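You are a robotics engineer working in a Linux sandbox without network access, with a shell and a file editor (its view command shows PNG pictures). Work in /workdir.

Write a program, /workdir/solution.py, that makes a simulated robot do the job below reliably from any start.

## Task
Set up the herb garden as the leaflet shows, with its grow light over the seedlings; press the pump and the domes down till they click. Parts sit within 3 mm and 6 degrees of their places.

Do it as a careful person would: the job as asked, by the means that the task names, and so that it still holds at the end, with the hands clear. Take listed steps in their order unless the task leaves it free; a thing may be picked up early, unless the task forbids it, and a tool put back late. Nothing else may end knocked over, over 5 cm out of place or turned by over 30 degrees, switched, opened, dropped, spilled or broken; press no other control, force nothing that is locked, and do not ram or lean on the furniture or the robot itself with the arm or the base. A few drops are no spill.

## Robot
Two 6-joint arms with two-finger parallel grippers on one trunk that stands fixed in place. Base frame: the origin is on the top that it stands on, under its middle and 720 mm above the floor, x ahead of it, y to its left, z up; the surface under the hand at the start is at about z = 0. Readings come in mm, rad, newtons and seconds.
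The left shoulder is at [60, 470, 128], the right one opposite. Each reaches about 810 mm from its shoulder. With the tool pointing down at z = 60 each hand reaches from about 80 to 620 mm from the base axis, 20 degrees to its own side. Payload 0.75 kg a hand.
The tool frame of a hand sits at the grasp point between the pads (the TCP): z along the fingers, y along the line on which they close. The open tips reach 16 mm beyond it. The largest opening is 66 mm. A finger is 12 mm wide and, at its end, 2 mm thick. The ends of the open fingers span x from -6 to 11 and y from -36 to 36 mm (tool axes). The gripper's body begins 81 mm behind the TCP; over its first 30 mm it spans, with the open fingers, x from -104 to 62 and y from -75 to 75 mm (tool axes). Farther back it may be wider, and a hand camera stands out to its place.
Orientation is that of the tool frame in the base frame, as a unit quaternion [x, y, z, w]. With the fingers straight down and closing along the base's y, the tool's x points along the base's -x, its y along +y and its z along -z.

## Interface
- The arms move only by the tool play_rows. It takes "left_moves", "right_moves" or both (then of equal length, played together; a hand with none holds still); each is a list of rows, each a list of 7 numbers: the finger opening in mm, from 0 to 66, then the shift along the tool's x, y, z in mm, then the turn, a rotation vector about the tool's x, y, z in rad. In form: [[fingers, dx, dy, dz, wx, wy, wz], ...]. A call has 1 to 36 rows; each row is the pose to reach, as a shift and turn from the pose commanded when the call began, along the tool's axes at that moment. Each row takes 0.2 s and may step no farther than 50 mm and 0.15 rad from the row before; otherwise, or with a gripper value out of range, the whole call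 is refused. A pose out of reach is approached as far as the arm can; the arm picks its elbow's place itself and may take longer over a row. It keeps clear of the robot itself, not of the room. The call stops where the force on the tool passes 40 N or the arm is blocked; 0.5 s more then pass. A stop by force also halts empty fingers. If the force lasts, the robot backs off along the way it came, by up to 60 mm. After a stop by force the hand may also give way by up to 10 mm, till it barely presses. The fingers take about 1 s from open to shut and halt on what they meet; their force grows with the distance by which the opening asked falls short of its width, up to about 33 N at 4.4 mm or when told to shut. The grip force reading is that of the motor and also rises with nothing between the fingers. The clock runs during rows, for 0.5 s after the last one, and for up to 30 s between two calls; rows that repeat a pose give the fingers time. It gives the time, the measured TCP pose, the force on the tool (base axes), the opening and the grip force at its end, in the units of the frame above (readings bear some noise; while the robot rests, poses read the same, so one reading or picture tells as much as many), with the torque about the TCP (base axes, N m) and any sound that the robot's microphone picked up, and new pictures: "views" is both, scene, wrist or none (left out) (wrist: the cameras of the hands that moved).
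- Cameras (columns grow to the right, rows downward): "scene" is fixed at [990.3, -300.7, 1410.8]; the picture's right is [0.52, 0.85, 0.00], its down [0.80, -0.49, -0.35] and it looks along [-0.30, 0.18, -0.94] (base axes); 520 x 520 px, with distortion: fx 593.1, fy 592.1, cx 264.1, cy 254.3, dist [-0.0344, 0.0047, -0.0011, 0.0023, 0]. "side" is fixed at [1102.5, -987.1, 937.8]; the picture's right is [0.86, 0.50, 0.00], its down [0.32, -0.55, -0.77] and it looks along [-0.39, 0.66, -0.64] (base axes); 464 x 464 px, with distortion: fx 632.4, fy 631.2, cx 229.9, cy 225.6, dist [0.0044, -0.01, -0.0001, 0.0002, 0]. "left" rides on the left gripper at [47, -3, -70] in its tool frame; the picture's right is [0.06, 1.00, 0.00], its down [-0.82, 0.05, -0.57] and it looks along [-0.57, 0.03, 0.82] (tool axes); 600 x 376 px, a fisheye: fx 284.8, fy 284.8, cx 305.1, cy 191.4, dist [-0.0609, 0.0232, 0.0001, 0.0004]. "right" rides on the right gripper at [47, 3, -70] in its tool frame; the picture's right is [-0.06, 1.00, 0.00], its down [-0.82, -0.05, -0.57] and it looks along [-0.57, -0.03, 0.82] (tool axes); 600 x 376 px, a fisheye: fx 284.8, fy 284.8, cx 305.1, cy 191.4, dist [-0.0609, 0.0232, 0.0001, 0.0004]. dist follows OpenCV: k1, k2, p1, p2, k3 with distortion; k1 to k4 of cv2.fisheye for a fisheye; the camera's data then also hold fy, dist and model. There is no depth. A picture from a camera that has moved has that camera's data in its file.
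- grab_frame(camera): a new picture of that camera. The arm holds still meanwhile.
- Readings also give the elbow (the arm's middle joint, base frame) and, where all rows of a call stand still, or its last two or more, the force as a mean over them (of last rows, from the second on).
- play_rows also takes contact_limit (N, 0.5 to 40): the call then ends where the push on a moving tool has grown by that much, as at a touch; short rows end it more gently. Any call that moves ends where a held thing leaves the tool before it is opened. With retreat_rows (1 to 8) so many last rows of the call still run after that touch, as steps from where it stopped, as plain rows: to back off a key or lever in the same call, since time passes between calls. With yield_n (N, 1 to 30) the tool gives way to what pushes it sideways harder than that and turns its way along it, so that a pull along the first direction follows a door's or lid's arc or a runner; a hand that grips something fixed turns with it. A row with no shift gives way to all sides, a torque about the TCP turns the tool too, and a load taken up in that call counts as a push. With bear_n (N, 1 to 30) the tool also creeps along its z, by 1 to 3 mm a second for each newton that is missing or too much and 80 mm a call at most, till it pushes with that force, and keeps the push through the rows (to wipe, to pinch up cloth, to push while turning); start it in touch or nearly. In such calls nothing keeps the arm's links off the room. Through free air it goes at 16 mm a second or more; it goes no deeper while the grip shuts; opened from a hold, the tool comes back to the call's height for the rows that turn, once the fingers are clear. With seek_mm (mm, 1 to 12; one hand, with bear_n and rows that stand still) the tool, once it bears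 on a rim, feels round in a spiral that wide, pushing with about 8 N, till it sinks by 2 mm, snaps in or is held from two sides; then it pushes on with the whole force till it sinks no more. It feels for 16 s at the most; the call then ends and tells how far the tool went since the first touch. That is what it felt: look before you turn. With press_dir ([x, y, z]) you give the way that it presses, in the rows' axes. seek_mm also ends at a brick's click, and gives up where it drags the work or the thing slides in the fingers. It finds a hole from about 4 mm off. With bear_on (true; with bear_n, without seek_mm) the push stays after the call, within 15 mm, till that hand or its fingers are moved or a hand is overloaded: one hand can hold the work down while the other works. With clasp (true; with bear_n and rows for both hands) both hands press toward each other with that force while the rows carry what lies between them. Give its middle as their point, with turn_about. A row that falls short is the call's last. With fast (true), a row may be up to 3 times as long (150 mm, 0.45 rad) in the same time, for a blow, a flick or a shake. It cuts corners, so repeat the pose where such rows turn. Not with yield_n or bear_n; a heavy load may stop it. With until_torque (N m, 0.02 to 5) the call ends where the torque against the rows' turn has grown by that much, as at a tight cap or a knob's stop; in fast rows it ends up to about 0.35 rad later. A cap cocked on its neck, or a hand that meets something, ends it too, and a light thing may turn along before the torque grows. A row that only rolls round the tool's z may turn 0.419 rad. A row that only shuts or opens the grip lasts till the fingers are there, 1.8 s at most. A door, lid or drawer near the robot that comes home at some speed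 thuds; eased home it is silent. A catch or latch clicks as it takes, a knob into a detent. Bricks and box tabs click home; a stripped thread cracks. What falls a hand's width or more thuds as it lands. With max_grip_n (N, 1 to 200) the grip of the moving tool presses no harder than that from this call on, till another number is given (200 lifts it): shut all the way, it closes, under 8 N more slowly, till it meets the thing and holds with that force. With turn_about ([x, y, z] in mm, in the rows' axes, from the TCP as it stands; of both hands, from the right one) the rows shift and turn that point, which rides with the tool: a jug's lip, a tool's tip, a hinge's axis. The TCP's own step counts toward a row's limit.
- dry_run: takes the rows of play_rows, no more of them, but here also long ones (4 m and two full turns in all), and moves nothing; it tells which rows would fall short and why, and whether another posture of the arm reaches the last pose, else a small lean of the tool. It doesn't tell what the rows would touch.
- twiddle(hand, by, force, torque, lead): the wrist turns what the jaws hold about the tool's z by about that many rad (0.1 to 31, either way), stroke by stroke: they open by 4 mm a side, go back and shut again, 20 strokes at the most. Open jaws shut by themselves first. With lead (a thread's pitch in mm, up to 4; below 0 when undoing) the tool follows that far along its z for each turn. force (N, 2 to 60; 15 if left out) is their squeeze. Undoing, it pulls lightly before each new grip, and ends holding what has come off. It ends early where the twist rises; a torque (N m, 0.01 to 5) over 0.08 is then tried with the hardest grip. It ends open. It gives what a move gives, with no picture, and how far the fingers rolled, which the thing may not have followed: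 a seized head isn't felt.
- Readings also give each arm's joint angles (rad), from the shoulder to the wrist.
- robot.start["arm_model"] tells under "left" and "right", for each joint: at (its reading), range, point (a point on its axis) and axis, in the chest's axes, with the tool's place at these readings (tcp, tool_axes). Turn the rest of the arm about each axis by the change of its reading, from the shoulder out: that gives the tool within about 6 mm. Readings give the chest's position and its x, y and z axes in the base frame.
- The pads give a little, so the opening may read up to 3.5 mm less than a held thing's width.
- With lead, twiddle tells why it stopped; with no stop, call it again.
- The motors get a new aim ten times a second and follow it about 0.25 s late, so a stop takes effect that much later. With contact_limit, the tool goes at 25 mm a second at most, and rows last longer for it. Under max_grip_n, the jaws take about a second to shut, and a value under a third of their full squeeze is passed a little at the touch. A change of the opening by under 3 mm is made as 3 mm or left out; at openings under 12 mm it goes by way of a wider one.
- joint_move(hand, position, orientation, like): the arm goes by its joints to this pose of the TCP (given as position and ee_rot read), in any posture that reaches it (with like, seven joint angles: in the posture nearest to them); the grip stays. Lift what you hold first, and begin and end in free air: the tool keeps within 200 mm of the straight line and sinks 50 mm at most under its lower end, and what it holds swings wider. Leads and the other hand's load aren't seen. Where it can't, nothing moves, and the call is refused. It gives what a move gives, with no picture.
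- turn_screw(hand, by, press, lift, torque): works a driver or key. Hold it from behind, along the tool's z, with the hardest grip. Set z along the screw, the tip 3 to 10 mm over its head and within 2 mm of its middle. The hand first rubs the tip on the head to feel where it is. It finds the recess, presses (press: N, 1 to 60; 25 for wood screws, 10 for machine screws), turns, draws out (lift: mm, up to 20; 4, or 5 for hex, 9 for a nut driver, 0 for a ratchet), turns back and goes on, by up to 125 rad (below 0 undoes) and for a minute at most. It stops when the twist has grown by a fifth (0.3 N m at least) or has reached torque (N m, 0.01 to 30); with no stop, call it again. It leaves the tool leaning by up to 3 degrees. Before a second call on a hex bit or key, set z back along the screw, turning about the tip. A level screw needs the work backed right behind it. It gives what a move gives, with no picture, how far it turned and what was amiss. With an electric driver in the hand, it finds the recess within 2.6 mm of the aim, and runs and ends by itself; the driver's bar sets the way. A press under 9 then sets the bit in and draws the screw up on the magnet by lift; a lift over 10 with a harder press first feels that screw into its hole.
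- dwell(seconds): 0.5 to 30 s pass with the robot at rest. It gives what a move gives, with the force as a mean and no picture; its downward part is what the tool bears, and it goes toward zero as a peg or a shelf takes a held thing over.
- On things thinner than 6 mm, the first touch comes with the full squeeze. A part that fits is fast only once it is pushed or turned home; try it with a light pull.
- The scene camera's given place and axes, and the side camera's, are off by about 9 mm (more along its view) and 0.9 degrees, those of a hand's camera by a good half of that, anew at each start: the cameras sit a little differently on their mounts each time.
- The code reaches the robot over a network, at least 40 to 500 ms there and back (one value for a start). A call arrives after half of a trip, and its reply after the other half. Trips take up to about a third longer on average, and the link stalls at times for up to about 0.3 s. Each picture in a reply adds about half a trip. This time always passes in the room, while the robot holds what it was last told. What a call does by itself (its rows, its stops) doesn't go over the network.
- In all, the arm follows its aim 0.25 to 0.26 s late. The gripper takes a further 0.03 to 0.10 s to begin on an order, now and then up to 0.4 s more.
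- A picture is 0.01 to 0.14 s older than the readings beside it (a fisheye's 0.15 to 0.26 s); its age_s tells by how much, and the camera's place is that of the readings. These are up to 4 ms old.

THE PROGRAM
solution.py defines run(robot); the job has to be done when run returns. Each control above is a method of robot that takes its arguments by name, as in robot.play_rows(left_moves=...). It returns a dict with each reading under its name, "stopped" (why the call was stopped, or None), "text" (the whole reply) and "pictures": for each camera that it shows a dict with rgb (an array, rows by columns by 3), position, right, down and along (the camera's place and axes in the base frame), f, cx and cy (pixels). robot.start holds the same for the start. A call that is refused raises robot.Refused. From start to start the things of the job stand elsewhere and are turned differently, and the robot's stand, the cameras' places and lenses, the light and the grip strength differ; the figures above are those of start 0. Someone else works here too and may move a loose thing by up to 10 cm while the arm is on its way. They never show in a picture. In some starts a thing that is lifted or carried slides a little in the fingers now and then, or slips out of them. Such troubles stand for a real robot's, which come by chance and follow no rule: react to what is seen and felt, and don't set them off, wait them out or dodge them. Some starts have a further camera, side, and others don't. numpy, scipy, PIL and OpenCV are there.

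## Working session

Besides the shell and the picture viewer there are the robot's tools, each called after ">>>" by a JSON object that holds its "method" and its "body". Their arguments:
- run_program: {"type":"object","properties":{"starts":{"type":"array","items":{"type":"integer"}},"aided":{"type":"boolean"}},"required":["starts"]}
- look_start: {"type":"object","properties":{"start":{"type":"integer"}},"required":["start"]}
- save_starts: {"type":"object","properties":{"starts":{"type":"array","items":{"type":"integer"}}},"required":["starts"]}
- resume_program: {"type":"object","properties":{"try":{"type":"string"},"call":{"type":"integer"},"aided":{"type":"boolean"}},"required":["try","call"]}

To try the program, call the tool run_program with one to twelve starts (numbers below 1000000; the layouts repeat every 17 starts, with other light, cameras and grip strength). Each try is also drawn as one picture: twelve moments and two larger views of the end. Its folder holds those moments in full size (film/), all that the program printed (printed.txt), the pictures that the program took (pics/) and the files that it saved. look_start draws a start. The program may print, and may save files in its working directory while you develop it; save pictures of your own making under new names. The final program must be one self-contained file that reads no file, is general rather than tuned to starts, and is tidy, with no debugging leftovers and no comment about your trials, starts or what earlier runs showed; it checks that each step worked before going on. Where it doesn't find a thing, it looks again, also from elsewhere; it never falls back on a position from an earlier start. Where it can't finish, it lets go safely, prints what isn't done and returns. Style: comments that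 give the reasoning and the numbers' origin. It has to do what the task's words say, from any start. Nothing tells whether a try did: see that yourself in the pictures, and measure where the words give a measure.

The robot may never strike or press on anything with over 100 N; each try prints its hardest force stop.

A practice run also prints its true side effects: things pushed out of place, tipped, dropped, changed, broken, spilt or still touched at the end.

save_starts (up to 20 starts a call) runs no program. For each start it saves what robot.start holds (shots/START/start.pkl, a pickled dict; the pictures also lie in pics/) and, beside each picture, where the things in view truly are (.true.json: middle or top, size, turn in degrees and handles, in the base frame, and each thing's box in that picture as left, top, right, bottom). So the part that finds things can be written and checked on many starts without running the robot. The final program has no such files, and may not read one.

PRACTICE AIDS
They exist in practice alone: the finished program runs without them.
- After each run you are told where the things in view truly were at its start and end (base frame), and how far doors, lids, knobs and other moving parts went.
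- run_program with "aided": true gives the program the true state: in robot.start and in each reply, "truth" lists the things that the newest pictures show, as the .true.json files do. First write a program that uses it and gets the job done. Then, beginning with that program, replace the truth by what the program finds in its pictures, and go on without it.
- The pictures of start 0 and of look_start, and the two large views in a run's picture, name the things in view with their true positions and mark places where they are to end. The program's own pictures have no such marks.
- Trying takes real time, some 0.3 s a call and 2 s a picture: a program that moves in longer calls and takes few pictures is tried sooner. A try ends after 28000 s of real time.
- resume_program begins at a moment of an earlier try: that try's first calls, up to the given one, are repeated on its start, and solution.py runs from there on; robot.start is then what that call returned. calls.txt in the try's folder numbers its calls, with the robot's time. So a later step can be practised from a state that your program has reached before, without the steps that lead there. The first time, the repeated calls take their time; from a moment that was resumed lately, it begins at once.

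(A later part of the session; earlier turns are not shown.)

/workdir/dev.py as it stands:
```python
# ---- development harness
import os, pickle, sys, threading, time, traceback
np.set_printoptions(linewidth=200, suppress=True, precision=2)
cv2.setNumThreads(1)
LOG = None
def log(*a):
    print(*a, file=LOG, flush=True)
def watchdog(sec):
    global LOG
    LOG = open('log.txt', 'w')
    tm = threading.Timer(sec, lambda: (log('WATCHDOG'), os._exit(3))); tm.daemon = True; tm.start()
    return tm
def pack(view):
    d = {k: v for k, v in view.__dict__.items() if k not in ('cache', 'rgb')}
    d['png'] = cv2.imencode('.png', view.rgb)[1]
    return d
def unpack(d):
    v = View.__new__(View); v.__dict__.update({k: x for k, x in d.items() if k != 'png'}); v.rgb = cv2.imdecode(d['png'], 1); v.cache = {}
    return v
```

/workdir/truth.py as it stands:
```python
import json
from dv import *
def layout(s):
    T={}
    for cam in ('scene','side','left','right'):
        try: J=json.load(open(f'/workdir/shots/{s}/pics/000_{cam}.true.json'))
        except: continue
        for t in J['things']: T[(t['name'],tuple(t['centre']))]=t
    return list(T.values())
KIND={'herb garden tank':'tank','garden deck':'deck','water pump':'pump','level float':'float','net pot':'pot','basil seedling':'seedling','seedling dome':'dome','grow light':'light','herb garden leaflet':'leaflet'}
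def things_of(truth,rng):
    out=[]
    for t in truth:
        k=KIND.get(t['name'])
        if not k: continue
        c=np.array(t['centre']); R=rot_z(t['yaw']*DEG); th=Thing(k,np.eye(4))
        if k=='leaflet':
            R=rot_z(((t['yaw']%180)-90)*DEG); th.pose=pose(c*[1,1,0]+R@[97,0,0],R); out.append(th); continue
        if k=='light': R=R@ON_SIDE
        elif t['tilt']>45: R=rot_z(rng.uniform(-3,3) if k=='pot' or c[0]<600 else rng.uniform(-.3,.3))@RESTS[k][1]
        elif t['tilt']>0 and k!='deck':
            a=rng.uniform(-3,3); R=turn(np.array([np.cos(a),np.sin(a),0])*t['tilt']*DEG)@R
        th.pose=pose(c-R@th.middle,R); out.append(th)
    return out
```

```bash
cd /workdir && sed -n 1,195p src/70_planning*
```

```text
# ---------------------------------------------------------------- planning

MARGIN = 12.0       # free space round a travelling arm, which cuts corners by some millimetres
BOARD = 8.0         # the boards on which the parts are laid out are this thick
# The links as balls: how far along the line from shoulder to elbow (-1 to 0) and on to the wrist (0 to 1), how far
# aside, and the radius. They are flat, and widest at the elbow with its two motors.
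BALLS = np.array([(along, sign * 26, 25) for along in np.arange(-0.5, 0, 0.1) for sign in (1, -1)]
                 + [(along, sign * (30 - 45 * along), 30) for along in np.arange(0, 0.65, 0.09) for sign in (1, -1)]
                 + [(0.72, 0, 45), (0.82, 0, 45), (0.91, 0, 36), (1, 0, 35)])
SWEEP = np.array([650, 650, 500, 280, 280, 130])       # how far from each joint's axis the arm reaches
CONTACT = np.array([2.5, 0, 10])        # the middle of the pads' ends, in the tool's frame
LENS = np.array([47.0, 0, -70])         # and the camera's place


def strain(q):
    """How awkward postures are: infinite near a joint's limit, a stretched elbow or a straight wrist."""
    bend = q[..., 2] - CRANK
    fine = ((q > JOINT_LOW + 0.12) & (q < JOINT_HIGH - 0.12)).all(-1) & (bend > 0.25) & (q[..., 4] > 0.25) & (np.abs(q[..., 3]) < 2.3)
    return np.where(fine, ramp(bend, 0.6, 0.25) + 0.6 * ramp(q[..., 4], 0.6, 0.25)
                    + 0.15 * np.abs(q[..., 3]) + 0.3 * ramp(np.abs(q[..., 5]), 2, 3), np.inf)


def raised(side, q, height):
    """The posture with the hand so much higher: straight up, or else swung up at the shoulder."""
    tool = forward(side, q)
    straight = joints_for(side, shifted(tool, height * Z))
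    if strain(straight) < 1.2 and np.abs(straight - q).max() < 1:
        return straight
    return q - [0, height / norm((tool[:3, 3] - SHOULDER[side])[:2]), 0, 0, 0, 0]


def random_tools(random, side, target, count):
    """Tool poses, yet to be placed, that lean more or less the way from the shoulder to a target, at any roll."""
    toward = target - SHOULDER[side]
    angles = random.uniform([-1.4, -0.4, -np.pi], [1.4, 1.5, np.pi], (count, 3)) + [np.arctan2(toward[1], toward[0]), 0, 0]
    tools = np.tile(np.eye(4), (count, 1, 1))
    tools[:, :3, :3] = Rotation.from_euler("ZYZ", angles * [1, -1, 1] + [0, np.pi, 0]).as_matrix()
    return tools


class Bench:
    """The table with what stands on it, and the two arms."""

    def __init__(self, robot):
        self.robot = robot
        self.arms = {side: Arm(robot, side) for side in SIDES}
        self.things = []
        self.table = 0.0
        self.random = np.random.default_rng(0)

    def other(self, arm):
        return self.arms["left" if arm.side == "right" else "right"]

    def gaps(self, side, postures, opening, obstacles, load=None, floor=None):
        """For each posture, the least free space round the arm and its load (a thing and its pose in the hand)."""
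        chains = [chain(side, q) for q in postures]
        tools = np.array([tool for tool, _, _ in chains])
        skin = hand_shape(round(opening)).skin
        spare = np.where(skin[:, 2] < -60, 2.0, 0)       # the gripper's body is known less well than its fingers
        if load:
            skin, spare = np.vstack([skin, apply(load[1], load[0].shape.skin)]), np.r_[spare, np.zeros(len(load[0].shape.skin))]
        skin = skin @ tools[:, :3, :3].transpose(0, 2, 1) + tools[:, None, :3, 3]
        shares = np.c_[np.maximum(-BALLS[:, 0], 0), 1 - np.abs(BALLS[:, 0]), np.maximum(BALLS[:, 0], 0), BALLS[:, 1]]
        balls = shares @ np.array([[*points[::2], axes[1]] for _, points, axes in chains])
        gaps = np.minimum((skin[..., 2] - spare).min(1) - (self.table + BOARD if floor is None else floor), 25)
        # The robot won't bring a hand up to the box on which its arm stands.
        gaps = np.minimum(gaps, np.maximum(np.abs(skin - SHOULDER[side])[..., :2].max(-1) - 108, skin[..., 2] - 135).min(1))
        for points, thickness, cap in ((skin, spare, 27), (balls, BALLS[:, 2], 70)):
            low, high = points.min(1) - cap, points.max(1) + cap
            for thing in obstacles:
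                corners = thing.corners
                near = ((low < corners.max(0)) & (high > corners.min(0))).all(1)
                if near.any():
                    gaps[near] = np.minimum(gaps[near], (thing.distance(points[near], cap) - thickness).min(1))
        if load and load[0].kind in BALANCE:
            in_hand = np.array([local(tool @ load[1], centres) for tool, centres in zip(tools, balls)])
            gaps = np.minimum(gaps, (load[0].shape.distance(in_hand) - BALLS[:, 2]).min(1))
        return gaps

    def arm_gaps(self, arm, postures):
        obstacles = [thing for thing in self.things if thing is not arm.held] + self.other(arm).pieces()
        return self.gaps(arm.side, postures, arm.opening, obstacles, arm.held and (arm.held, arm.in_hand))

    def route(self, arm, goal):
        """A free path to a posture, or None. Low and plain ways come first, so that what slips does not fall far."""
        side, start, known = arm.side, arm.q, {}
        ends = list(zip((start, goal), self.arm_gaps(arm, [start, goal])))
        if ends[1][1] < -2.5:       # more than an error of measurement
            return None

        def rows(way):
            path = []
            for a, b in itertools.pairwise(way):
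                key = a.tobytes() + b.tobytes()
                if key not in known:
                    known[key] = self.stretch(arm, a, b, ends)
                if known[key] is None:
                    return None
                path += known[key]
            return path

        for a, b in sorted(itertools.product((0, 30, 60, 100, 150, 210), repeat=2), key=lambda pair: sum(pair) + 0.3 * max(pair)):
            path = rows([start, raised(side, start, a), raised(side, goal, b), goal])
            if path is not None:
                return path
        # Else a tree of random steps grows from either end, till the two see each other.
        trees = [[[start]], [[goal]]]
        for step in range(500):
            tree, other = trees[step % 2], trees[1 - step % 2]
            way = tree[int(len(tree) * self.random.random() ** 0.5)]
            if self.random.random() < 4 / (step / 10 + 5):
                tool = forward(side, way[-1])
                new = joints_for(side, shifted(tool, self.random.uniform(0, 90) * Z - self.random.uniform(0, 120) * tool[:3, 2]))
            else:
                new = way[-1] + self.random.random() * (0.5 * (other[-1][-1] - way[-1]) + self.random.normal(0, [0.3, 0.3, 0.4, 0.6, 0.5, 0.8]))
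            if np.isinf(strain(new)) or rows([way[-1], new]) is None:
                continue
            tree.append(way + [new])
            nearest = min(other, key=lambda branch: np.abs(branch[-1] - new) @ SWEEP)
            if rows([new, nearest[-1]]) is not None:
                way = (tree[-1] + nearest[::-1])[::-1 if step % 2 else 1]
                for i in range(len(way) - 2, 0, -1):
                    if rows([way[i - 1], way[i + 1]]) is not None:
                        del way[i]
                return rows(way)
        return None

    def stretch(self, arm, a, b, ends):
        """The rows from one posture to another, shorter where space is tight; None if they aren't free."""
        sweep = np.abs(b - a) @ SWEEP * (1.5 if arm.held and arm.held.kind in BALANCE else 1)
        if sweep < 0.5:
            return []
        shares = np.linspace(0, 1, int(sweep / 30) + 3)
        postures = a + np.outer(shares, b - a)
        tools = np.array([forward(arm.side, q) for q in postures])
        places = tools[:, :3, 3]
        # Near its ends a path need be no freer than they are.
        wanted = np.min([np.minimum(gap - 2 + 0.05 * norm(places - forward(arm.side, q)[:3, 3]), MARGIN) for q, gap in ends], 0)
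        gaps = np.zeros(len(postures))
        for chunk in (np.s_[2::4], np.s_[0::4], np.s_[1::2]):       # most ways fail at the first few postures
            gaps[chunk] = self.arm_gaps(arm, postures[chunk])
            if (gaps[chunk] < wanted[chunk]).any():
                return None
        turns = norm(np.diff(tools[:, :3, :3], axis=0).reshape(-1, 9)) / np.sqrt(2)
        rows = np.maximum(norm(np.diff(places, axis=0)) / np.clip(1.6 * gaps[1:], 12, 38), turns / 0.125)
        rows = np.r_[0, np.cumsum(rows)]
        return [a + share * (b - a) for share in np.interp(np.linspace(0, rows[-1], int(rows[-1]) + 2)[1:], rows, shares)] + [b]

    def vantages(self, arm, subject, points, distance, earlier, steep):
        """Postures, best first, from which the camera sees a subject's points, and not as in the earlier views."""
        target = points.mean(0)
        tools = random_tools(self.random, arm.side, target, 700)
        sights = tools[:, :3, :3] @ arm.camera[:3, :3] @ unit([0, -0.3, 1])     # the fingers fill the picture's lower half
        stretch = 1 + 0.6 * self.random.random(len(tools)) ** 2
        eyes = target - sights * distance * stretch[:, None]
        tools[:, :3, 3] = eyes - tools[:, :3, :3] @ arm.camera[:3, 3]
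        postures = joints_for(arm.side, tools)
        costs = 0.3 * strain(postures) + 0.25 * np.abs(postures - arm.q).max(1) + 1.5 * stretch + (angle_between(sights, -Z) - steep) ** 2
        for view in earlier:
            costs += 2 * ramp(angle_between(sights, target - view.place), 1.1, 0)
        blinds = [thing for thing in self.things + self.other(arm).pieces() if thing not in (subject, arm.held) and thing.kind != "unknown"]
        order = np.argsort(costs)[:min(200, np.isfinite(costs).sum())]
        costs = [costs[i] + 3 * hidden(eyes[i], points, blinds + [Thing(arm.held.kind, tools[i] @ arm.in_hand)] if arm.held else blinds).mean()
                 for i in order]
        for i in order[np.argsort(costs)]:
            if self.arm_gaps(arm, postures[i:i + 1])[0] > MARGIN + 2:
                yield postures[i]


def opening_for(width):
    return min(OPEN, width + 16)


@functools.cache
def grasps_of(kind):
    """Every tool pose (in the part's frame) in which the hand can close on the part, with width and cost."""
    shape, found = SHAPES[kind], []
    leans = np.arange(0, 140, 7.5) if kind in ROUND else np.arange(-180, 180, 15 if kind == "light" else 7.5)
    for (site, closing, width, depth, cost), lean, flip in itertools.product(GRIPS[kind], leans * DEG, (1, -1)):
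        along = turn(closing * lean) @ (X if closing[2] else -Z)
        axes = np.c_[np.cross(flip * closing, along), flip * closing, along]
        grasp = pose(site - axes @ [CONTACT[0], 0, 16 - depth], axes)
        shut, wide = hand_shape(round(width + 1)).skin, hand_shape(round(opening_for(width))).skin
        gaps = [shape.distance(apply(grasp, shut)) + np.where(shut[:, 2] < -60, -5, 1),
                shape.distance(apply(grasp, wide)) - 1, shape.distance(apply(grasp, wide - 20 * Z)) - 1,
                shape.distance(apply(grasp, [LENS])) - 30]      # any closer, the part would blind the camera
        if min(map(np.min, gaps)) > 0:
            found.append((grasp, width, cost + (0 if kind == "light" else 0.5 * lean ** 2)))
    return tuple(map(np.array, zip(*found)))


def twins_of(kind):
    """The turns about a part's upright axis that leave it the same."""
```

```bash
cd /workdir && cat src/40_arm* && cat src/55_parts*
```

```text
# -------------------------------------------------------------------- arms
# A joint is a spring with dry friction: it trails a moving command by a fixed angle, and inside
# that band it creeps toward the command. So each command leads its joint by the band, and comes
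# back to the middle at the end. The bands and the sag are measured on this arm, in degrees.

BAND = np.array([0.12, 1.15, 0.45, 0.12, 0.25, 0.1]) * DEG
CREEP_ROWS = np.array([25, 100, 7, 10, 7, 15])                  # the creep's time constants, in rows
STIFFNESS = np.array([160.0, 240, 290, 60, 140, 16]) * 1000     # N mm / rad
OPEN = 66.0


def sag(q):
    """How far the arm's weight holds the joints off their command."""
    reach = UPPER_LENGTH * np.sin(q[1] + CRANK) + FOREARM * np.sin(q[1] + q[2])
    return np.array([0, 0.004 * (reach - 115), 0.45, 0, 0.03, 0]) * DEG


def line(start, goal, shift, angle=None):
    """Poses on the straight line after start, up to the goal, in steps of at most this shift and angle."""
    twist = twist_to(start, goal)
    count = int(np.ceil(max(norm(twist[3:]) / shift, norm(twist[:3]) / (angle or shift / 300), 1e-9)))
    return np.array([twisted(start, twist * k / count) for k in range(1, count + 1)])


def arm_pieces(side, q, opening):
    """An arm's hand and links as things."""
    tool, points, axes = chain(side, q)
    links = [(points[0], unit(points[2] - points[0])), (points[2], axes[3])]
    return [Thing("hand", tool, hand_shape(round(opening)))] + [
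        Thing("link", pose(start, np.c_[np.cross(axes[1], along), axes[1], along]), LINK) for start, along in links]


class Arm:
    """One arm. Its joints (q) and poses are the true ones, as far as it is calibrated."""

    def __init__(self, robot, side):
        self.robot, self.side = robot, side
        self.errors = np.zeros(12)
        self.cast = np.zeros(2)
        self.asked = OPEN
        self.held = None               # the thing in the hand, its pose in the tool's frame and its width
        self.in_hand = None
        self.gripped = None            # its pose in the tool's frame when the fingers closed
        self.width = 0.0
        self.clicks = 0                # how many were heard while this arm moved
        self.note(robot.start)
        self.mount = inverse(self.tool) @ View(side, robot.start["pictures"][side]).pose
        self.command = self.reading - sag(self.reading)

    def note(self, reply):
        axes = Rotation.from_quat(reply[self.side + "_ee_rot"]).as_matrix()
        mirror = -1 if self.side == "left" else 1
        angles = np.delete(reply[self.side + "_joint angles"], 2) * [mirror, 1, 1, mirror, 1, mirror]
        # Pose and joint angles each bear their own noise, so their mean is the better reading.
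        from_pose = joints_for(self.side, pose(reply[self.side + "_position"], axes))
        self.reading = np.where(np.abs(from_pose - angles) < DEG, (from_pose + angles) / 2, angles)
        self.opening = reply[self.side + "_width"]
        self.reply = reply
        if self.held:
            self.held.pose = self.tool @ self.in_hand

    @property
    def q(self):
        return self.reading + self.errors[:6]

    @property
    def tool(self):
        return forward(self.side, self.q)

    @property
    def camera(self):
        """The camera's pose in the tool's frame."""
        return twisted(self.mount, self.errors[6:])

    def pieces(self):
        return arm_pieces(self.side, self.q, self.opening)

    def locate(self, view):
        tool = forward(self.side, view.q + self.errors[:6])
        view.pose, view.cover[0].pose, view.cast = tool @ self.camera, tool, self.cast

    def send(self, commands, **options):
        """Play these joint commands as rows, within the limits for a row and for a call."""
        if np.isnan(commands).any():
            raise Unreachable("a place is out of the arm's reach")
        poses = [forward(self.side, self.command)]
        for command in commands:
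            poses += list(line(poses[-1], forward(self.side, command), 48, 0.144))
        self.command = commands[-1]
        for first in range(1, len(poses), 36):
            rows = [[float(value) for value in (self.asked, *row[:3, 3], *turn_of(row[:3, :3]))]
                    for row in inverse(poses[first - 1]) @ poses[first:first + 36]]
            try:
                self.note(self.robot.play_rows(**{self.side + "_moves": rows}, **options))
                stopped = self.reply["stopped"]
                self.clicks += bool(re.search("heard:.*(snap|click)", self.reply["text"]))
            except self.robot.Refused as refusal:
                stopped = f"a move was refused: {refusal}"
            if stopped:
                self.command = self.reading - sag(self.reading)
                raise Stopped(stopped)

    def follow(self, path, free=True):
        """Go through these joint angles, one for each row. In free air, what the arm then misses its
        goal by is a load or a slip in the books of its command, and is allowed for from then on."""
        for part in np.array_split(np.asarray(path) - self.errors[:6], 1 + len(path) // 27):
            rest = part - np.array([sag(q) for q in part])
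            speed = np.diff(np.vstack([self.reading, part]), axis=0)
            lead = np.clip(speed * CREEP_ROWS * len(part) / (len(part) + 1.5), -BAND, BAND)
            self.send([*(rest + lead), rest[-1] + lead[-1], rest[-1]])
            if free:
                miss = norm(twist_to(forward(self.side, self.reading), forward(self.side, part[-1]))[3:])
                self.command = self.command + (self.reading - part[-1]) * 3 / max(miss, 5)

    def straight(self, goal, step=12, free=True):
        path = joints_for(self.side, line(self.tool, goal, step))
        if np.isnan(path).any() or (path[:, 2] < CRANK + 0.12).any():
            raise Unreachable("a place is out of the arm's reach")
        self.follow(path, free)

    def rise(self, height):
        """Go up; straight, as far as the arm reaches."""
        try:
            self.straight(shifted(self.tool, height * Z), step=9)
        except Unreachable:
            self.follow(np.linspace(self.q, raised(self.side, self.q, height), int(abs(height) / 9) + 2)[1:])

    def settle(self, goal, within):
        """Move to a pose and correct what the move left over. By chance each move lands some 0.7 mm aside and
        2 to 3 mm high or low, so the next one may well be worse; that is why less and less is asked."""
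        for allowed in within * np.array([1, 1, 1, 1.3, 1.7, 2.2]):
            twist = twist_to(self.tool, goal)
            if norm(twist[3:] * [1, 1, 0.4]) < allowed and norm(twist[:3]) < allowed / 120:
                return
            self.straight(goal, step=9)
        if norm(twist_to(self.tool, goal)[3:]) > 6:
            raise Trouble("something is in the hand's way")

    def lower(self, goal, stage):
        """Go down to a pose by stages; stop, and tell so, where something holds the hand up. The arm
        gives about 2 mm a newton, so it then bears down with a few newtons."""
        for stop in line(self.tool, goal, stage):
            self.straight(stop, step=5, free=False)
            if self.tool[2, 3] - stop[2, 3] > 4:
                return False
        return True

    def push(self, q, point, force):
        """Stay at a posture and push with a force (a vector) at a point. Each joint's spring is wound up
        by its share of the force; a command that merely lies deeper would also shove sideways."""
        _, points, axes = chain(self.side, q)
        reading = q - self.errors[:6]
        self.send([reading - sag(reading) + np.sum(axes * np.cross(point - points, force), 1) / STIFFNESS] * 4)

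    def relax(self):
        """Stop bearing on anything, so that the hand doesn't jump when the fingers open."""
        self.send([self.reading - sag(self.reading)] * 2)

    def fingers(self, opening, **options):
        """Open or shut the fingers, and wait till they rest."""
        self.asked = float(np.clip(opening, 0, OPEN))
        for _ in range(4):
            before = self.opening
            self.send([self.command] * 2, **options)
            if min(abs(self.opening - before), abs(self.opening - self.asked) - 1) < 0.5:
                return

    def holds(self):
        """Whether the fingers stand as wide as what they should hold; the pads give up to 3.5 mm."""
        return self.width - min(5.5, 0.8 * self.width) < self.opening < self.width + 4


# ------------------------------------------------------------------- parts
# The sizes are measured from close-up pictures. A part's origin is the middle of its underside as
# it stands in the garden. The tank's x runs from the light's socket toward the float's tube.

RIM, FLOOR, DECK_TOP = 85.0, 6.0, 80.0
SOCKET, TUBE = np.array([-138.5, 0, 0]), np.array([102.8, -32.9, 0])
HOLES = (-68.0, 0.0, 68.0)
LEAFLET_LEAN = 0.55


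def tank_shape(closed):
    shape = Shape().box((-122, -55, 0), (122, 55, 2), "white")
    shape.walls(0 * Z, (121.4, 54), (124.8, 57.5), RIM, "white", 7)
    shape.walls(SOCKET, (10.25, 10.25), (14, 14), RIM, "white", 3.5)
    shape.box(SOCKET + [-14, -14, 0], SOCKET + [14, 14, RIM - 8], "white", rounding=0.9, spacing=5.1)
    if closed:
        return shape.box((-120, -53, DECK_TOP - 4), (120, 53, DECK_TOP), "mint")
    shape.walls(FLOOR * Z, (21.15, 16.15), (24.3, 19.3), 6, "mint", 3.5, foot=True)
    return shape.revolved([(14.2, FLOOR), (14.2, 28)], "red", TUBE[:2]).round_hole(TUBE + 28 * Z, 11.8, 1, "red")


def deck_shape():
    shape = Shape().box((-120.3, -53.3, 0), (120.3, 53.3, 3.7), "mint", spacing=7)
    for height, face in ((0, -1), (3.7, 1)):
        shape.round_hole(TUBE + height * Z, 5.6, face, "mint")
        for x in HOLES:
            shape.round_hole(np.array([x, 0, height]), 24.4, face, "mint")
    for x in (111, -111):
        shape.box((x - 2.9, -13.5, 3.7), (x + 2.9, 13.5, 21.8), "mint", rounding=0.9, spacing=3.9, pitch=5)
    return shape


def leaflet_shape():
    """The sheet leans back on its stand; the origin is the middle of its foot."""
    back = unit([-LEAFLET_LEAN, 0, 1])
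    face, top = np.cross(Y, back), back * 265 / back[2]
    shape = Shape().solid(np.array([corner + y * Y for corner in (0 * X, top, top * [1, 0, 0]) for y in (-210, 210)]), "paper")
    shape.edge(np.outer(np.arange(-200, 201, 10), Y), Y, face, -Z, "paper")
    for sign in (1, -1):
        shape.edge(np.outer(np.arange(10, 300, 10), back) + sign * 210 * Y, back, face, -face + sign * 0.01 * Y, "paper")
    return shape


SHAPES = {
    "tank": tank_shape(False),
    "closed tank": tank_shape(True),
    "deck": deck_shape(),
    "leaflet": leaflet_shape(),
    "pump": Shape().box((-20, -15, 0), (20, 15, 23.3), "dark", rounding=2.5, spacing=2.9, pitch=5)
                   .revolved([(4.2, 23.3), (4.2, 31)], "blue"),
    "float": Shape().revolved([(10.65, 0), (10.65, 17.2)], "white", rounding=1.5)
                    .revolved([(3.85, 17.2), (3.85, 105)], "red", rounding=2.5),
    "pot": Shape().revolved([(16, 0), (23.3, 40)], "dark").revolved([(27.5, 40), (27.5, 43)], "dark")
                  .revolved([(23.2, 43), (23.2, 55)], "dark").round_hole(55 * Z, 20.3, 1, "dark"),
    "seedling": Shape().revolved([(12.9, 0), (19.1, 39), (19.1, 56)], "peat", rounding=1)
                       .revolved([(6, 60), (16, 67), (14, 75)], "leaf", rings=[], outline=False),
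    "dome": Shape().revolved([(26.5, 0), (26.5, 30), (18.3, 47.4), (10, 50)], "glass", rings=[0, 1, 2])
                   .revolved([(6.8, 50), (6.8, 61.5)], "mint", rounding=1),
    "light": Shape().box((-9, -9, 0), (9, 9, 197), "metal", spacing=6.1)
                    .box((-8.5, -8.4, 197), (228.5, 8.4, 213), "white", rounding=1.5, spacing=6.1),
}
ROUND = ("float", "pot", "seedling", "dome")

# The ways in which each thing can rest on the table, the usual ones first.
ON_SIDE, OVER = rot_x(-90 * DEG), rot_x(180 * DEG)
RESTS = {
    "tank": [np.eye(3)], "closed tank": [np.eye(3)], "deck": [np.eye(3)], "leaflet": [np.eye(3)],
    "pump": [np.eye(3), ON_SIDE, rot_y(90 * DEG), rot_x(153 * DEG)],
    "float": [np.eye(3), rot_y(94.5 * DEG)],
    "pot": [np.eye(3), rot_y(76 * DEG), OVER],
    "seedling": [np.eye(3), rot_y(81 * DEG)],
    "dome": [np.eye(3), rot_y(90 * DEG), rot_y(115 * DEG)],
    "light": [ON_SIDE, ON_SIDE.T],
}


def resting(kind, axes, place):
    """The pose in which a thing, so turned, has its middle over a place and its lowest point at its height."""
    corners = SHAPES[kind].corners @ axes.T
    middle = (corners.min(0) + corners.max(0)) / 2
    return pose(place - np.r_[middle[:2], corners[:, 2].min()], axes)


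@functools.cache
def hand_shape(opening, whole=True):
    """The two fingers; if whole, also the rail, the camera, the bracket opposite to it and the wrist."""
    shape = Shape()
    sections = ((16, (-4, 9), (0, 2)), (0, (-9, 12), (0.5, 8)), (-42, (-25, 23), (4, 26)),
                (-55, (-30, 28), (5, 27)), (-80, (-24, 24), (5, 27)))
    for sign in (1, -1):
        shape.solid(np.array([[x, sign * (opening / 2 + y), z] for z, xs, ys in sections for x in xs for y in ys]), pitch=7)
    if whole:
        shape.box((-30, -77, -100), (30, 77, -79), pitch=12).box((30, -22, -111), (62, 22, -70), pitch=12)
        shape.box((-104, -27, -150), (-30, 27, -90), pitch=18).box((-35, -32, -220), (35, 32, -100), pitch=24)
    return shape


LINK = Shape().box((-35, -38, -25), (35, 38, 310), pitch=100)       # the forearm, or the upper arm

# Where a part is taken: the point between the pads, the line on which they close, the width there,
# how far the fingertips go beyond that point, and a cost that puts the better grips first.
GRIPS = {
    "pump": [((0, 0, z), axis, width, depth, cost + more) for z, depth, cost in ((18, 8, 0), (18, 4, 0.4), (8, 4, 0.8))
             for axis, width, more in ((Y, 30, 0), (X, 40, 0.2))],
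    "float": [((0, 0, 96), Y, 7.7, 8, 0), ((0, 0, 70), Y, 7.7, 6, 0.3), ((0, 0, 10), Y, 21, 4, 0.6)],
    "deck": [((x, 0, 14), X, 5.6, depth, (7 - depth) / 8) for x in (111, -111) for depth in (7, 3.5)],
    "pot": [((0, 0, 41.5), Y, 55, 6, 0)],
    "seedling": [((0, 0, 48), Y, 38.2, 6, 0), ((0, 0, 30), Y, 35.3, 6, 3)],
    "dome": [((0, 0, 57), Y, 13.6, depth, (5 - depth) / 8) for depth in (5, 2.5)] + [((0, 0, 22), Y, 53, 6, 2)],
    "light": [(site, axis, 17, depth, (10 - depth) / 12) for depth in (10, 4.5) for site, axes in
              [((x, 0, 205), (Y, Z)) for x in (30, 60, 90, 130)] + [((0, 0, z), (X, Y)) for z in (80, 115, 145, 175)] for axis in axes],
    "tank": [((x, y, RIM - 6), Y, 3.5, 6, abs(x) / 40) for x in (-40, -10, 20) for y in (55.7, -55.7)],
}
BALANCE = {"light": np.array([55.0, 0, 150]), "deck": np.zeros(3)}      # the long parts' centres of weight

# For each part: its height in the tank's frame, and the squeeze (N), which is light for the plants and the thin pots.
LEVEL = {"pump": FLOOR, "float": FLOOR, "deck": 76, "pot": 40, "seedling": 43, "dome": 83, "light": 29.5}
SQUEEZE = {"pump": 200, "float": 20, "deck": 200, "pot": 10, "seedling": 5, "dome": 200, "light": 200, "tank": 200}
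# The heights over its place at which a part meets a mouth that it has to enter: the deck first meets the
# float's stem and then the rim. From the height CLEAR, a dome also clears the leaves.
MOUTHS = {"pump": (6,), "float": (22,), "deck": (35, 9), "pot": (40,), "seedling": (52,), "dome": (12,), "light": (55.5,)}
CLEAR = {kind: mouths[0] + 12 for kind, mouths in MOUTHS.items()} | {"dome": 45}
# The deck's top and the pot's brim, in the frame of the part that goes in: fingers stay above them.
GUARD = {"pot": 40, "seedling": 52}
```

```bash
cd /workdir && ls runs | tail -40 | tr '\n' ' '; echo; for r in 022_start2004 026_start2025; do echo == $r; grep -n "slipped" runs/$r/log.txt | head; done; ls runs/030_start2042; grep -c . runs/030_start2042/calls.txt; cat runs/030_start2042/printed.txt | head -30
```

```text
023_start2011 023_start2012 023_start2013 024_start2014 024_start2015 024_start2016 024_start2017 024_start2018 024_start2019 024_start2020 025_start2010 026_start2021 026_start2022 026_start2023 026_start2024 026_start2025 026_start2026 026_start2027 027_start2028 027_start2029 027_start2030 027_start2031 027_start2032 027_start2033 027_start2034 028_start2035 028_start2036 028_start2037 028_start2038 028_start2039 028_start2040 028_start2041 029_start2022 030_start2042 030_start2043 030_start2044 030_start2045 030_start2046 030_start2047 030_start2048 
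== 022_start2004
== 026_start2025
calls.txt
film
film.png
pics
printed.txt
solution.py
824
stopped in row 22 (left hand): the held thing left the tool; the commanded pose is now the measured one; trying again
the dome doesn't sit in its place; trying again
no way to take a dome; trying again
the dome can't be seen well; trying again
the dome can't be seen well; trying again
no way to take a dome; trying again
no way to take a dome; trying again
Stopped: can't find the dome again
Not put in: 3 x dome, 1 x light
```

```bash
cd /workdir && cat e5.py | head -120; cat mock.py | head -150
```

```text
import copy, json, re
STATE=dict(calls=0,n=0,depth=0,t=0.0)
RESUME=None   # path of a checkpoint
STOP_AFTER=99

LENIENT=()
class Spy:
    def __init__(s,robot): s.r=robot; s.start=robot.start; s.Refused=robot.Refused; s.truth={}
    def _done(s,rep):
        STATE['calls']+=1; STATE['t']=rep.get('time_s',STATE['t'])
        if rep.get('truth'): s.truth=rep['truth']
        return rep
    def grab_frame(s,**k): return s._done(s.r.grab_frame(**k))
    def play_rows(s,**k):
        rep=s._done(s.r.play_rows(**k))
        extra=[l for l in rep['text'].split('\n') if not re.match(r'(time_s|left_|right_|chest|(left|right) joints allow)',l) and l.strip() and 'stops so far' not in l]
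        if extra or rep['stopped']: L('  REPLY',rep['stopped'],extra)
        return rep
def L(*a): log('%4d %4.0f'%(STATE['calls'],STATE['t']),' '*STATE['depth']+' '.join(map(str,a)))
def brief(a):
    if isinstance(a,Arm): return a.side[0].upper()
    if isinstance(a,Thing): return '%s%s'%(a.kind,a.centre.round(1))
    if isinstance(a,np.ndarray): return str(a[:3,3].round(1)) if a.shape==(4,4) else str(a.round(1)) if a.size<7 else '..'
    if isinstance(a,View): return 'v%d'%a.n
    if isinstance(a,(list,tuple)): return '['+' '.join(map(brief,a))+']'
    if isinstance(a,(float,np.floating)): return '%.2f'%a
    return str(a) if isinstance(a,(int,str,bool,np.bool_,Exception,type(None))) else '?'
def traced(cls,name,after=None,enter=True):
    f=getattr(cls,name)
    def g(self,*a,**k):
        if enter: L(name,*map(brief,a))
        STATE['depth']+=1
        try: r=f(self,*a,**k)
        except Exception as e: L('!!',name,repr(e)); raise
        finally: STATE['depth']-=1
        if after: L('='+name,after(self,r,*a))
        return r
    setattr(cls,name,g)
def light_view(v):
    d={k:x for k,x in v.__dict__.items() if k not in('cache','rgb','cover')}
    d['cover']=[(c.kind,c.pose,getattr(c.shape,'key',None),id(c.original)) for c in v.cover]
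    return d
_hs=hand_shape
def hand_shape(o,whole=True):
    s=_hs(o,whole); s.key=(o,whole); return s
_fit=fit
def fit(freedoms,views,scenery,reaches,slack=0.7):
    things=list({t:0 for f in freedoms for t in f.things}); before={t:t.pose for t in things+scenery}
    r=_fit(freedoms,views,scenery,reaches,slack)
    if STATE.get('quiet'): return r
    STATE['n']+=1
    with open('fits.pkl','ab') as f:
        pickle.dump(dict(n=STATE['n'],calls=STATE['calls'],views=[light_view(v) for v in views],things={id(t):(t.kind,p,t.pose) for t,p in before.items()},scenery=[id(t) for t in scenery],
            freedoms=[([id(t) for t in fr.things],fr.pivot,fr.spread) for fr in freedoms],reaches=reaches,slack=slack,cams=r,truth=STATE['spy'].truth),f)
    heads=list({fr.things[0]:0 for fr in freedoms})
    L('fit#%d'%STATE['n'],[v.n for v in views],' | '.join('%s %.2f%s d%s r%s'%(t.kind,t.support,np.round(t.supports,1),(t.centre-apply(before[t],t.middle)).round(1),(twist_to(before[t],t.pose)[:3]/DEG).round(1)) for t in heads))
    return r
_search=search
def search(kind,volume,scenery,last=None):
    STATE['quiet']=True
    try: t=_search(kind,volume,scenery,last)
    finally: STATE['quiet']=False
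    L('search',kind,t and '%s %.2f up %.2f'%(t.centre.round(),t.support,t.pose[2,2])); return t
_look=Watcher.look
def look(self,arm):
    v=_look(self,arm); v.n=STATE['calls']; os.makedirs('v',exist_ok=True); cv2.imwrite('v/%d.png'%v.n,v.rgb[...,::-1]); return v
Watcher.look=look
def off(G,part,seat):
    F=inverse(G.tank.pose@seat)@part.pose
    return 'off %s tilt %s'%(F[:3,3].round(1),(turn_of(F[:3,:3])/DEG).round(1))
def tru(G,kind):
    T=[t for t in (STATE['spy'].truth if STATE.get('spy') else []) if isinstance(t,dict)]
    tank=[t for t in T if 'tank' in t['name']]
    if not tank: return ''
    F=pose(np.r_[tank[0]['centre'][:2],0],rot_z(np.arctan2(G.tank.pose[1,0],G.tank.pose[0,0])))@pose(13.8*X)
    key={'seedling':'basil','light':'grow light'}.get(kind,kind)
    return 'TRUE '+' '.join('%s z%s t%s'%(local(F,t['centre'])[:2].round(),t['foot_top_z'],t['tilt']) for t in T if key in t['name'] and (np.abs(local(F,t['centre'])[:2])<[150,60]).all())
for n in 'survey find_again lift set_down hand_over insert recover draw_tank nudge'.split(): traced(Gardener,n)
traced(Gardener,'grip',lambda G,r,arm,part,g,w:'opening %.1f lean %.0f camup %.1f at %s'%(arm.opening,angle_between(arm.tool[:3,2],-Z)/DEG,arm.tool[2,0],apply(g,CONTACT).round()),False)
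traced(Gardener,'plan',lambda G,r,*a:brief(r),False)
traced(Gardener,'watch',lambda G,r,*a:len(r),False)
traced(Gardener,'sight',lambda G,r,arm,seat,*w:off(G,arm.held,seat)+' w %.1f slip %s'%(arm.opening,(arm.tool[:3,:3]@(arm.in_hand-arm.gripped)[:3,3]).round(1)),False)
traced(Gardener,'enter',None)
traced(Gardener,'press_home',lambda G,r,arm,seat,*a:'%s h %.1f'%(r,G.height(arm,seat)),False)
traced(Gardener,'reached',lambda G,r,*a:'%.1f'%r,False)
traced(Gardener,'sits',lambda G,r,part:'%s %s %s'%(r,off(G,part,G.seats[part]),tru(G,part.kind)),False)
_straight=Arm.straight
def straight(A,goal,step=12,free=True):
    _straight(A,goal,step,free)
    if step==4: L('tap',(A.tool[:3,3]-goal[:3,3]).round(1))
Arm.straight=straight
traced(Arm,'lower',lambda A,r,goal,st:'%s %s'%(r,(A.tool[:3,3]-goal[:3,3]).round(1)),False)
traced(Arm,'push',lambda A,r,q,p,f:'%s %s F%s'%(f[2],(A.tool[:3,3]).round(1),A.reply[A.side+'_ft_force']),False)
_follow=Arm.follow
def follow(A,path,free=True):
    a=(A.reading,A.command); _follow(A,path,free)
    with open('moves.pkl','ab') as f: pickle.dump((STATE['calls'],A.side,A.held and A.held.kind,free,len(path),*a,np.asarray(path)[-1]-A.errors[:6],A.reading),f)
Arm.follow=follow
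_install=Gardener.install
def install(self,kind,seat):
    k=STATE['step']=STATE.get('step',0)+1
    if k<STATE.get('skip',0): return
    if k>STOP_AFTER: raise Trouble('dev stop')
    r=self.robot; self.robot=None; keep=[(a,a.reply) for a in self.arms.values()]
    for a in self.arms.values(): a.robot=None; a.reply={}
    with open('cp%d.pkl'%k,'wb') as f: Pk(f).dump(dict(G={n:x for n,x in self.__dict__.items() if n!='survey'},calls=STATE['calls'],step=k))
    self.robot=r
    for a,rep in keep: a.robot=r; a.reply=rep
    L('######## step',k,kind,'cpu %.0f'%time.process_time()); t0=STATE['t']
    try: _install(self,kind,seat); STATE.setdefault('res',[]).append('%s %.0f'%(kind[:4],STATE['t']-t0))
    except Trouble as e:
        STATE.setdefault('res',[]).append('%s FAIL'%kind[:4])
        if k<4 or isinstance(e,Lost): raise
        for a in self.arms.values():
            if a.held: self.set_down(a)
Gardener.install=install
_sits=Gardener.sits
Gardener.sits=lambda G,part:_sits(G,part) or (part.kind in LENIENT and norm(part.centre-apply(G.tank.pose@G.seats[part],part.middle))<9)
_print=print
def print(*a,**k):
# logic test: kinematic arms, perfect vision
import sys,io
from truth import layout,KIND
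src=open('core.py').read(); exec(src); exec(open('dev.py').read())
import inspect as _i, truth as _t
exec(_i.getsource(_t.things_of))
rng=np.random.default_rng(1)
def fit(freedoms,views,scenery,reaches,slack=0.7):
    for f in freedoms:
        for t in f.things: t.support=1; t.shown=99; t.supports=[1]*len(views)
    g=freedoms[-1]
    if len(g.things)==1 and g.things[0].kind in LEVEL and not hasattr(g.things[0],'noised'+str(g.spread[4])):
        t=g.things[0]; setattr(t,'noised'+str(g.spread[4]),1); t.pose=g.pivot@twisted(np.eye(4),rng.normal(size=6)*np.minimum(g.spread,[.02]*3+[1]*3)*.7)@inverse(g.pivot)@t.pose
    return [v.pose for v in views]
presence=lambda *a:1
set_way_round=lambda *a:False
_lookv=View
exec(open('e5.py').read().split('_fit=fit')[0])
exec('def off'+open('e5.py').read().split('def off')[1].split('_install=')[0])
class R0:
    class Refused(Exception): pass
    def grab_frame(s,camera): STATE['calls']+=1; s.pics+=1; return s.start
def send(self,commands,**o):
    STATE['calls']+=1; assert np.isfinite(commands).all()
    last=forward(self.side,self.command); n=0
    for c in commands: g=forward(self.side,c); n+=len(line(last,g,48,.144)); last=g
    STATE['t']+=n*.2+.5
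    self.command=commands[-1]; q=self.command+sag(self.command+sag(self.command))
    if self.held and self.held.kind!='tank':
        F=forward(self.side,q)@self.in_hand; loc=local(G.tank.pose,F[:3,3]); ins=abs(loc[0])<150 and abs(loc[1])<50
        d=LEVEL[self.held.kind]-F[2,3] if ins else -apply(F,self.held.shape.corners)[:,2].min()
        if d>0 and STATE.get('low'): q=joints_for(self.side,shifted(forward(self.side,q),d*Z))
    self.reading=q; self.opening=self.asked if self.asked>0 else self.width-1
    if self.held: self.held.pose=self.tool@self.in_hand
Arm.send=send
_lower=Arm.lower
def lower(s,*a):
    STATE['low']=1; r=_lower(s,*a); STATE['low']=0; return r
Arm.lower=lower
_st=Arm.straight
def st(s,g,step=12,free=True):
    STATE['low']=not free; _st(s,g,step,free); STATE['low']=0
Arm.straight=st
def push(s,q,p,f): s.clicks+=f[2]<-12
Arm.push=push
_inst=Gardener.install
def install(s,k,seat): L('########',k); _inst(s,k,seat)
Gardener.install=install
View.n=0
for s in map(int,sys.argv[1:]):
    LOG=open(f'/tmp/mock{s}.txt','w'); STATE.update(calls=0,t=0,depth=0)
    rob=R0(); rob.pics=0; rob.start=pickle.load(open(f'shots/{s}/start.pkl','rb')); G=Gardener(rob); t0=time.process_time()
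    def survey():
        G.things=things_of(layout(s),np.random.default_rng(s)); G.garden=[t for t in G.things if t.kind=='tank']; G.first_place=G.tank.centre
        if os.environ.get('TANK'): G.tank.pose=shifted(G.tank.pose,np.r_[np.array(eval(os.environ['TANK']))-G.tank.centre[:2],0])
        G.things.append(block('chair',(275,-1100,-50),(362,min(-520,min(t.corners[:,1].min() for t in G.things))+8,165)))
        for a in G.arms.values(): a.reading=round_trip_posture(a.side,5,330,270,0,10,0); a.command=a.reading-sag(a.reading)
    G.survey=survey
    try: G.work(); r='done'
    except Exception as e: r=repr(e); log(traceback.format_exc())
    print(s,r,'in',len(G.garden),'calls',STATE['calls'],'pics',rob.pics,'t %.0f cpu %.0f'%(STATE['t'],time.process_time()-t0),flush=True)
```

```bash
cd /workdir && grep -l "left the tool" runs/0[12]*/log.txt 2>/dev/null | wc -l; for f in $(grep -l "left the tool" runs/01[7-9]*/log.txt runs/02*/log.txt 2>/dev/null); do echo "== $f"; grep -n "REPLY.*left the tool" $f | while read l; do n=${l%%:*}; sed -n "$((n-2)),$((n+40))p" $f | grep -E "insert|lift|set_down|REPLY|recover|search .* up" | cut -c1-150 | head -5; echo; done; done
```

```text
15
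== runs/017_start1009/log.txt
 601 1262 set_down L [352.4  59.2  11.5]
 609 1278     REPLY stopped in row 4 (left hand): the held thing left the tool; the commanded pose is now the measured one ['stopped in row 4 (left ha
 609 1278  !! set_down Stopped('stopped in row 4 (left hand): the held thing left the tool; the commanded pose is now the measured one')
 609 1278 recover seedling[351.7  96.9   8. ] [ 0.  0. 43.] False
 610 1279 set_down L [352.4  59.2  11.5]

== runs/018_start1004/log.txt
 444  802 set_down L [349.2  88.9  15.1]
 454  818     REPLY stopped in row 4 (left hand): the held thing left the tool; the commanded pose is now the measured one ['stopped in row 4 (left ha
 454  818  !! set_down Stopped('stopped in row 4 (left hand): the held thing left the tool; the commanded pose is now the measured one')
 454  818 recover seedling[349.3 126.6   7.1] [-68.   0.  43.] False
 455  820 set_down L [349.2  88.9  15.1]

== runs/018_start1008/log.txt
 162  327 set_down R [347.2  56.    1.2]
 163  329    REPLY stopped in row 5 (right hand): the held thing left the tool; the commanded pose is now the measured one ['stopped in row 5 (right h
 163  329  !! set_down Stopped('stopped in row 5 (right hand): the held thing left the tool; the commanded pose is now the measured one')
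 163  329 recover pump[ 610.3 -259.6  101.6] [0. 0. 6.] False
 173  348   search pump [ 595. -253.   24.] 0.88 up -0.01

 214  433 set_down L [359.5 119.8   1.4]
 216  439    REPLY stopped in row 4 (left hand): the held thing left the tool; the commanded pose is now the measured one ['stopped in row 4 (left han
 216  439  !! set_down Stopped('stopped in row 4 (left hand): the held thing left the tool; the commanded pose is now the measured one')
 216  439 recover pump[351.4  92.3  71.9] [0. 0. 6.] False
 235  481   search pump [347. -74.  23.] 0.66 up 0.92

 727 1114    REPLY stopped in row 5 (left hand): the held thing left the tool; the commanded pose is now the measured one ['stopped in row 5 (left han
 727 1114  !! lift Stopped('stopped in row 5 (left hand): the held thing left the tool; the commanded pose is now the measured one')
 727 1114 recover pump[346.5  53.   46.2] [0. 0. 6.] False
 737 1131   search pump [346.  52.  23.] 0.74 up 1.00
 737 1131 lift L pump[346.3  52.   22.9] [[ 2.5  0.  26. ] ?]

== runs/018_start1010/log.txt
 480  888 set_down L [337.7 178.4  16. ]
 490  905     REPLY stopped in row 4 (left hand): the held thing left the tool; the commanded pose is now the measured one ['stopped in row 4 (left ha
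 490  905  !! set_down Stopped('stopped in row 4 (left hand): the held thing left the tool; the commanded pose is now the measured one')
 490  905 recover seedling[337.5 141.6  10.9] [-68.   0.  43.] False
 491  906 set_down L [337.7 178.4  16. ]

== runs/022_start2002/log.txt
 520 1021 insert L [68.  0. 43.]
 521 1024    REPLY stopped in row 6 (left hand): the held thing left the tool; the commanded pose is now the measured one ['stopped in row 6 (left han
 521 1024  !! insert Stopped('stopped in row 6 (left hand): the held thing left the tool; the commanded pose is now the measured one')
 521 1024 recover seedling[536.8 175.9 166.7] [68.  0. 43.] False
 531 1041   search seedling [596. 296.  26.] 0.94 up 0.18

== runs/022_start2004/log.txt
 539 1030 insert L [ 0.  0. 83.]
 541 1037    REPLY stopped in row 7 (left hand): the held thing left the tool; the commanded pose is now the measured one ['heard: thud', 'stopped in 
 541 1037  !! insert Stopped('stopped in row 7 (left hand): the held thing left the tool; the commanded pose is now the measured one')
 541 1037 recover dome[505.5  72.7 187.1] [ 0.  0. 83.] False
 542 1038    REPLY None ['heard: thud']

== runs/023_start2013/log.txt
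 483 1090 set_down L [338.3 179.   13.8]
 493 1111     REPLY stopped in row 3 (left hand): the held thing left the tool; the commanded pose is now the measured one ['stopped in row 3 (left ha
 493 1111  !! set_down Stopped('stopped in row 3 (left hand): the held thing left the tool; the commanded pose is now the measured one')
 493 1111 recover seedling[339.1 141.4  11.4] [-68.   0.  43.] False
 494 1113 set_down L [338.3 179.   13.8]

 771 1701    REPLY stopped in row 5 (left hand): the held thing left the tool; the commanded pose is now the measured one ['stopped in row 5 (left han
 771 1701  !! lift Stopped('stopped in row 5 (left hand): the held thing left the tool; the commanded pose is now the measured one')
 771 1701 recover light[474.4 383.   46.9] [-138.5    0.    29.5] False
 781 1722   search light [472. 384.  20.] 0.79 up 0.00
 781 1722 lift L light[472.3 383.7  20.1] [[ 57.5 -11.5 205. ] ?]

== runs/026_start2022/log.txt
 129  299 insert R [0. 0. 6.]
 130  301    REPLY stopped in row 6 (right hand): the held thing left the tool; the commanded pose is now the measured one ['stopped in row 6 (right h
 130  301  !! insert Stopped('stopped in row 6 (right hand): the held thing left the tool; the commanded pose is now the measured one')
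 130  301 recover pump[ 619.8 -335.1  102.9] [0. 0. 6.] False
 141  328   search pump [ 615. -398.   22.] 0.94 up 1.00

 625 1204 set_down L [334.2   6.7  12.9]
 626 1207    REPLY stopped in row 6 (left hand): the held thing left the tool; the commanded pose is now the measured one ['stopped in row 6 (left han
 626 1207  !! set_down Stopped('stopped in row 6 (left hand): the held thing left the tool; the commanded pose is now the measured one')
 626 1207 recover seedling[653.  435.7 136.5] [68.  0. 43.] False
 637 1234   search seedling [623. 472.  23.] 0.82 up 0.29

 816 1578 insert L [ 0.  0. 83.]
 817 1583    REPLY stopped in row 12 (left hand): the held thing left the tool; the commanded pose is now the measured one ['heard: thud', 'stopped in
 817 1583  !! insert Stopped('stopped in row 12 (left hand): the held thing left the tool; the commanded pose is now the measured one')
 817 1583 recover dome[506.8  55.7 206.9] [ 0.  0. 83.] False
 827 1602   search dome [628. 119.  23.] 0.74 up -0.48

== runs/026_start2025/log.txt
 549 1147 insert L [-68.   0.  83.]
 551 1159    REPLY stopped in row 16 (left hand): the held thing left the tool; the commanded pose is now the measured one ['heard: thud, thud, thud',
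 551 1159  !! insert Stopped('stopped in row 16 (left hand): the held thing left the tool; the commanded pose is now the measured one')
 551 1159 recover dome[489.7 -51.4 283.3] [-68.   0.  83.] False
 572 1213   search dome [ 478. -128.   35.] 0.42 up -0.08

== runs/029_start2022/log.txt
 623 1201 set_down L [334.2   6.7  12.9]
 624 1204    REPLY stopped in row 7 (left hand): the held thing left the tool; the commanded pose is now the measured one ['stopped in row 7 (left han
 624 1204  !! set_down Stopped('stopped in row 7 (left hand): the held thing left the tool; the commanded pose is now the measured one')
 624 1204 recover seedling[649.4 409.9 136.3] [68.  0. 43.] False
 643 1250   search seedling [479. 547.  19.] 0.76 up 0.18
```

```bash
cd /workdir && sed -n 560,575p runs/030_start2042/calls.txt | cut -c1-250; grep -n -i "left the tool\|stopped" runs/030_start2042/calls.txt | head
```

```text
560 956.4 s play_rows
561 956.5 s grab_frame
562 956.8 s grab_frame
563 959.2 s play_rows
564 959.3 s grab_frame
565 959.6 s grab_frame
566 961.2 s play_rows
567 962.6 s play_rows
568 963.8 s play_rows
569 965.0 s play_rows
570 966.3 s play_rows
571 967.9 s play_rows
572 969.5 s play_rows
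573 970.9 s play_rows
574 972.3 s play_rows
575 973.2 s play_rows
```

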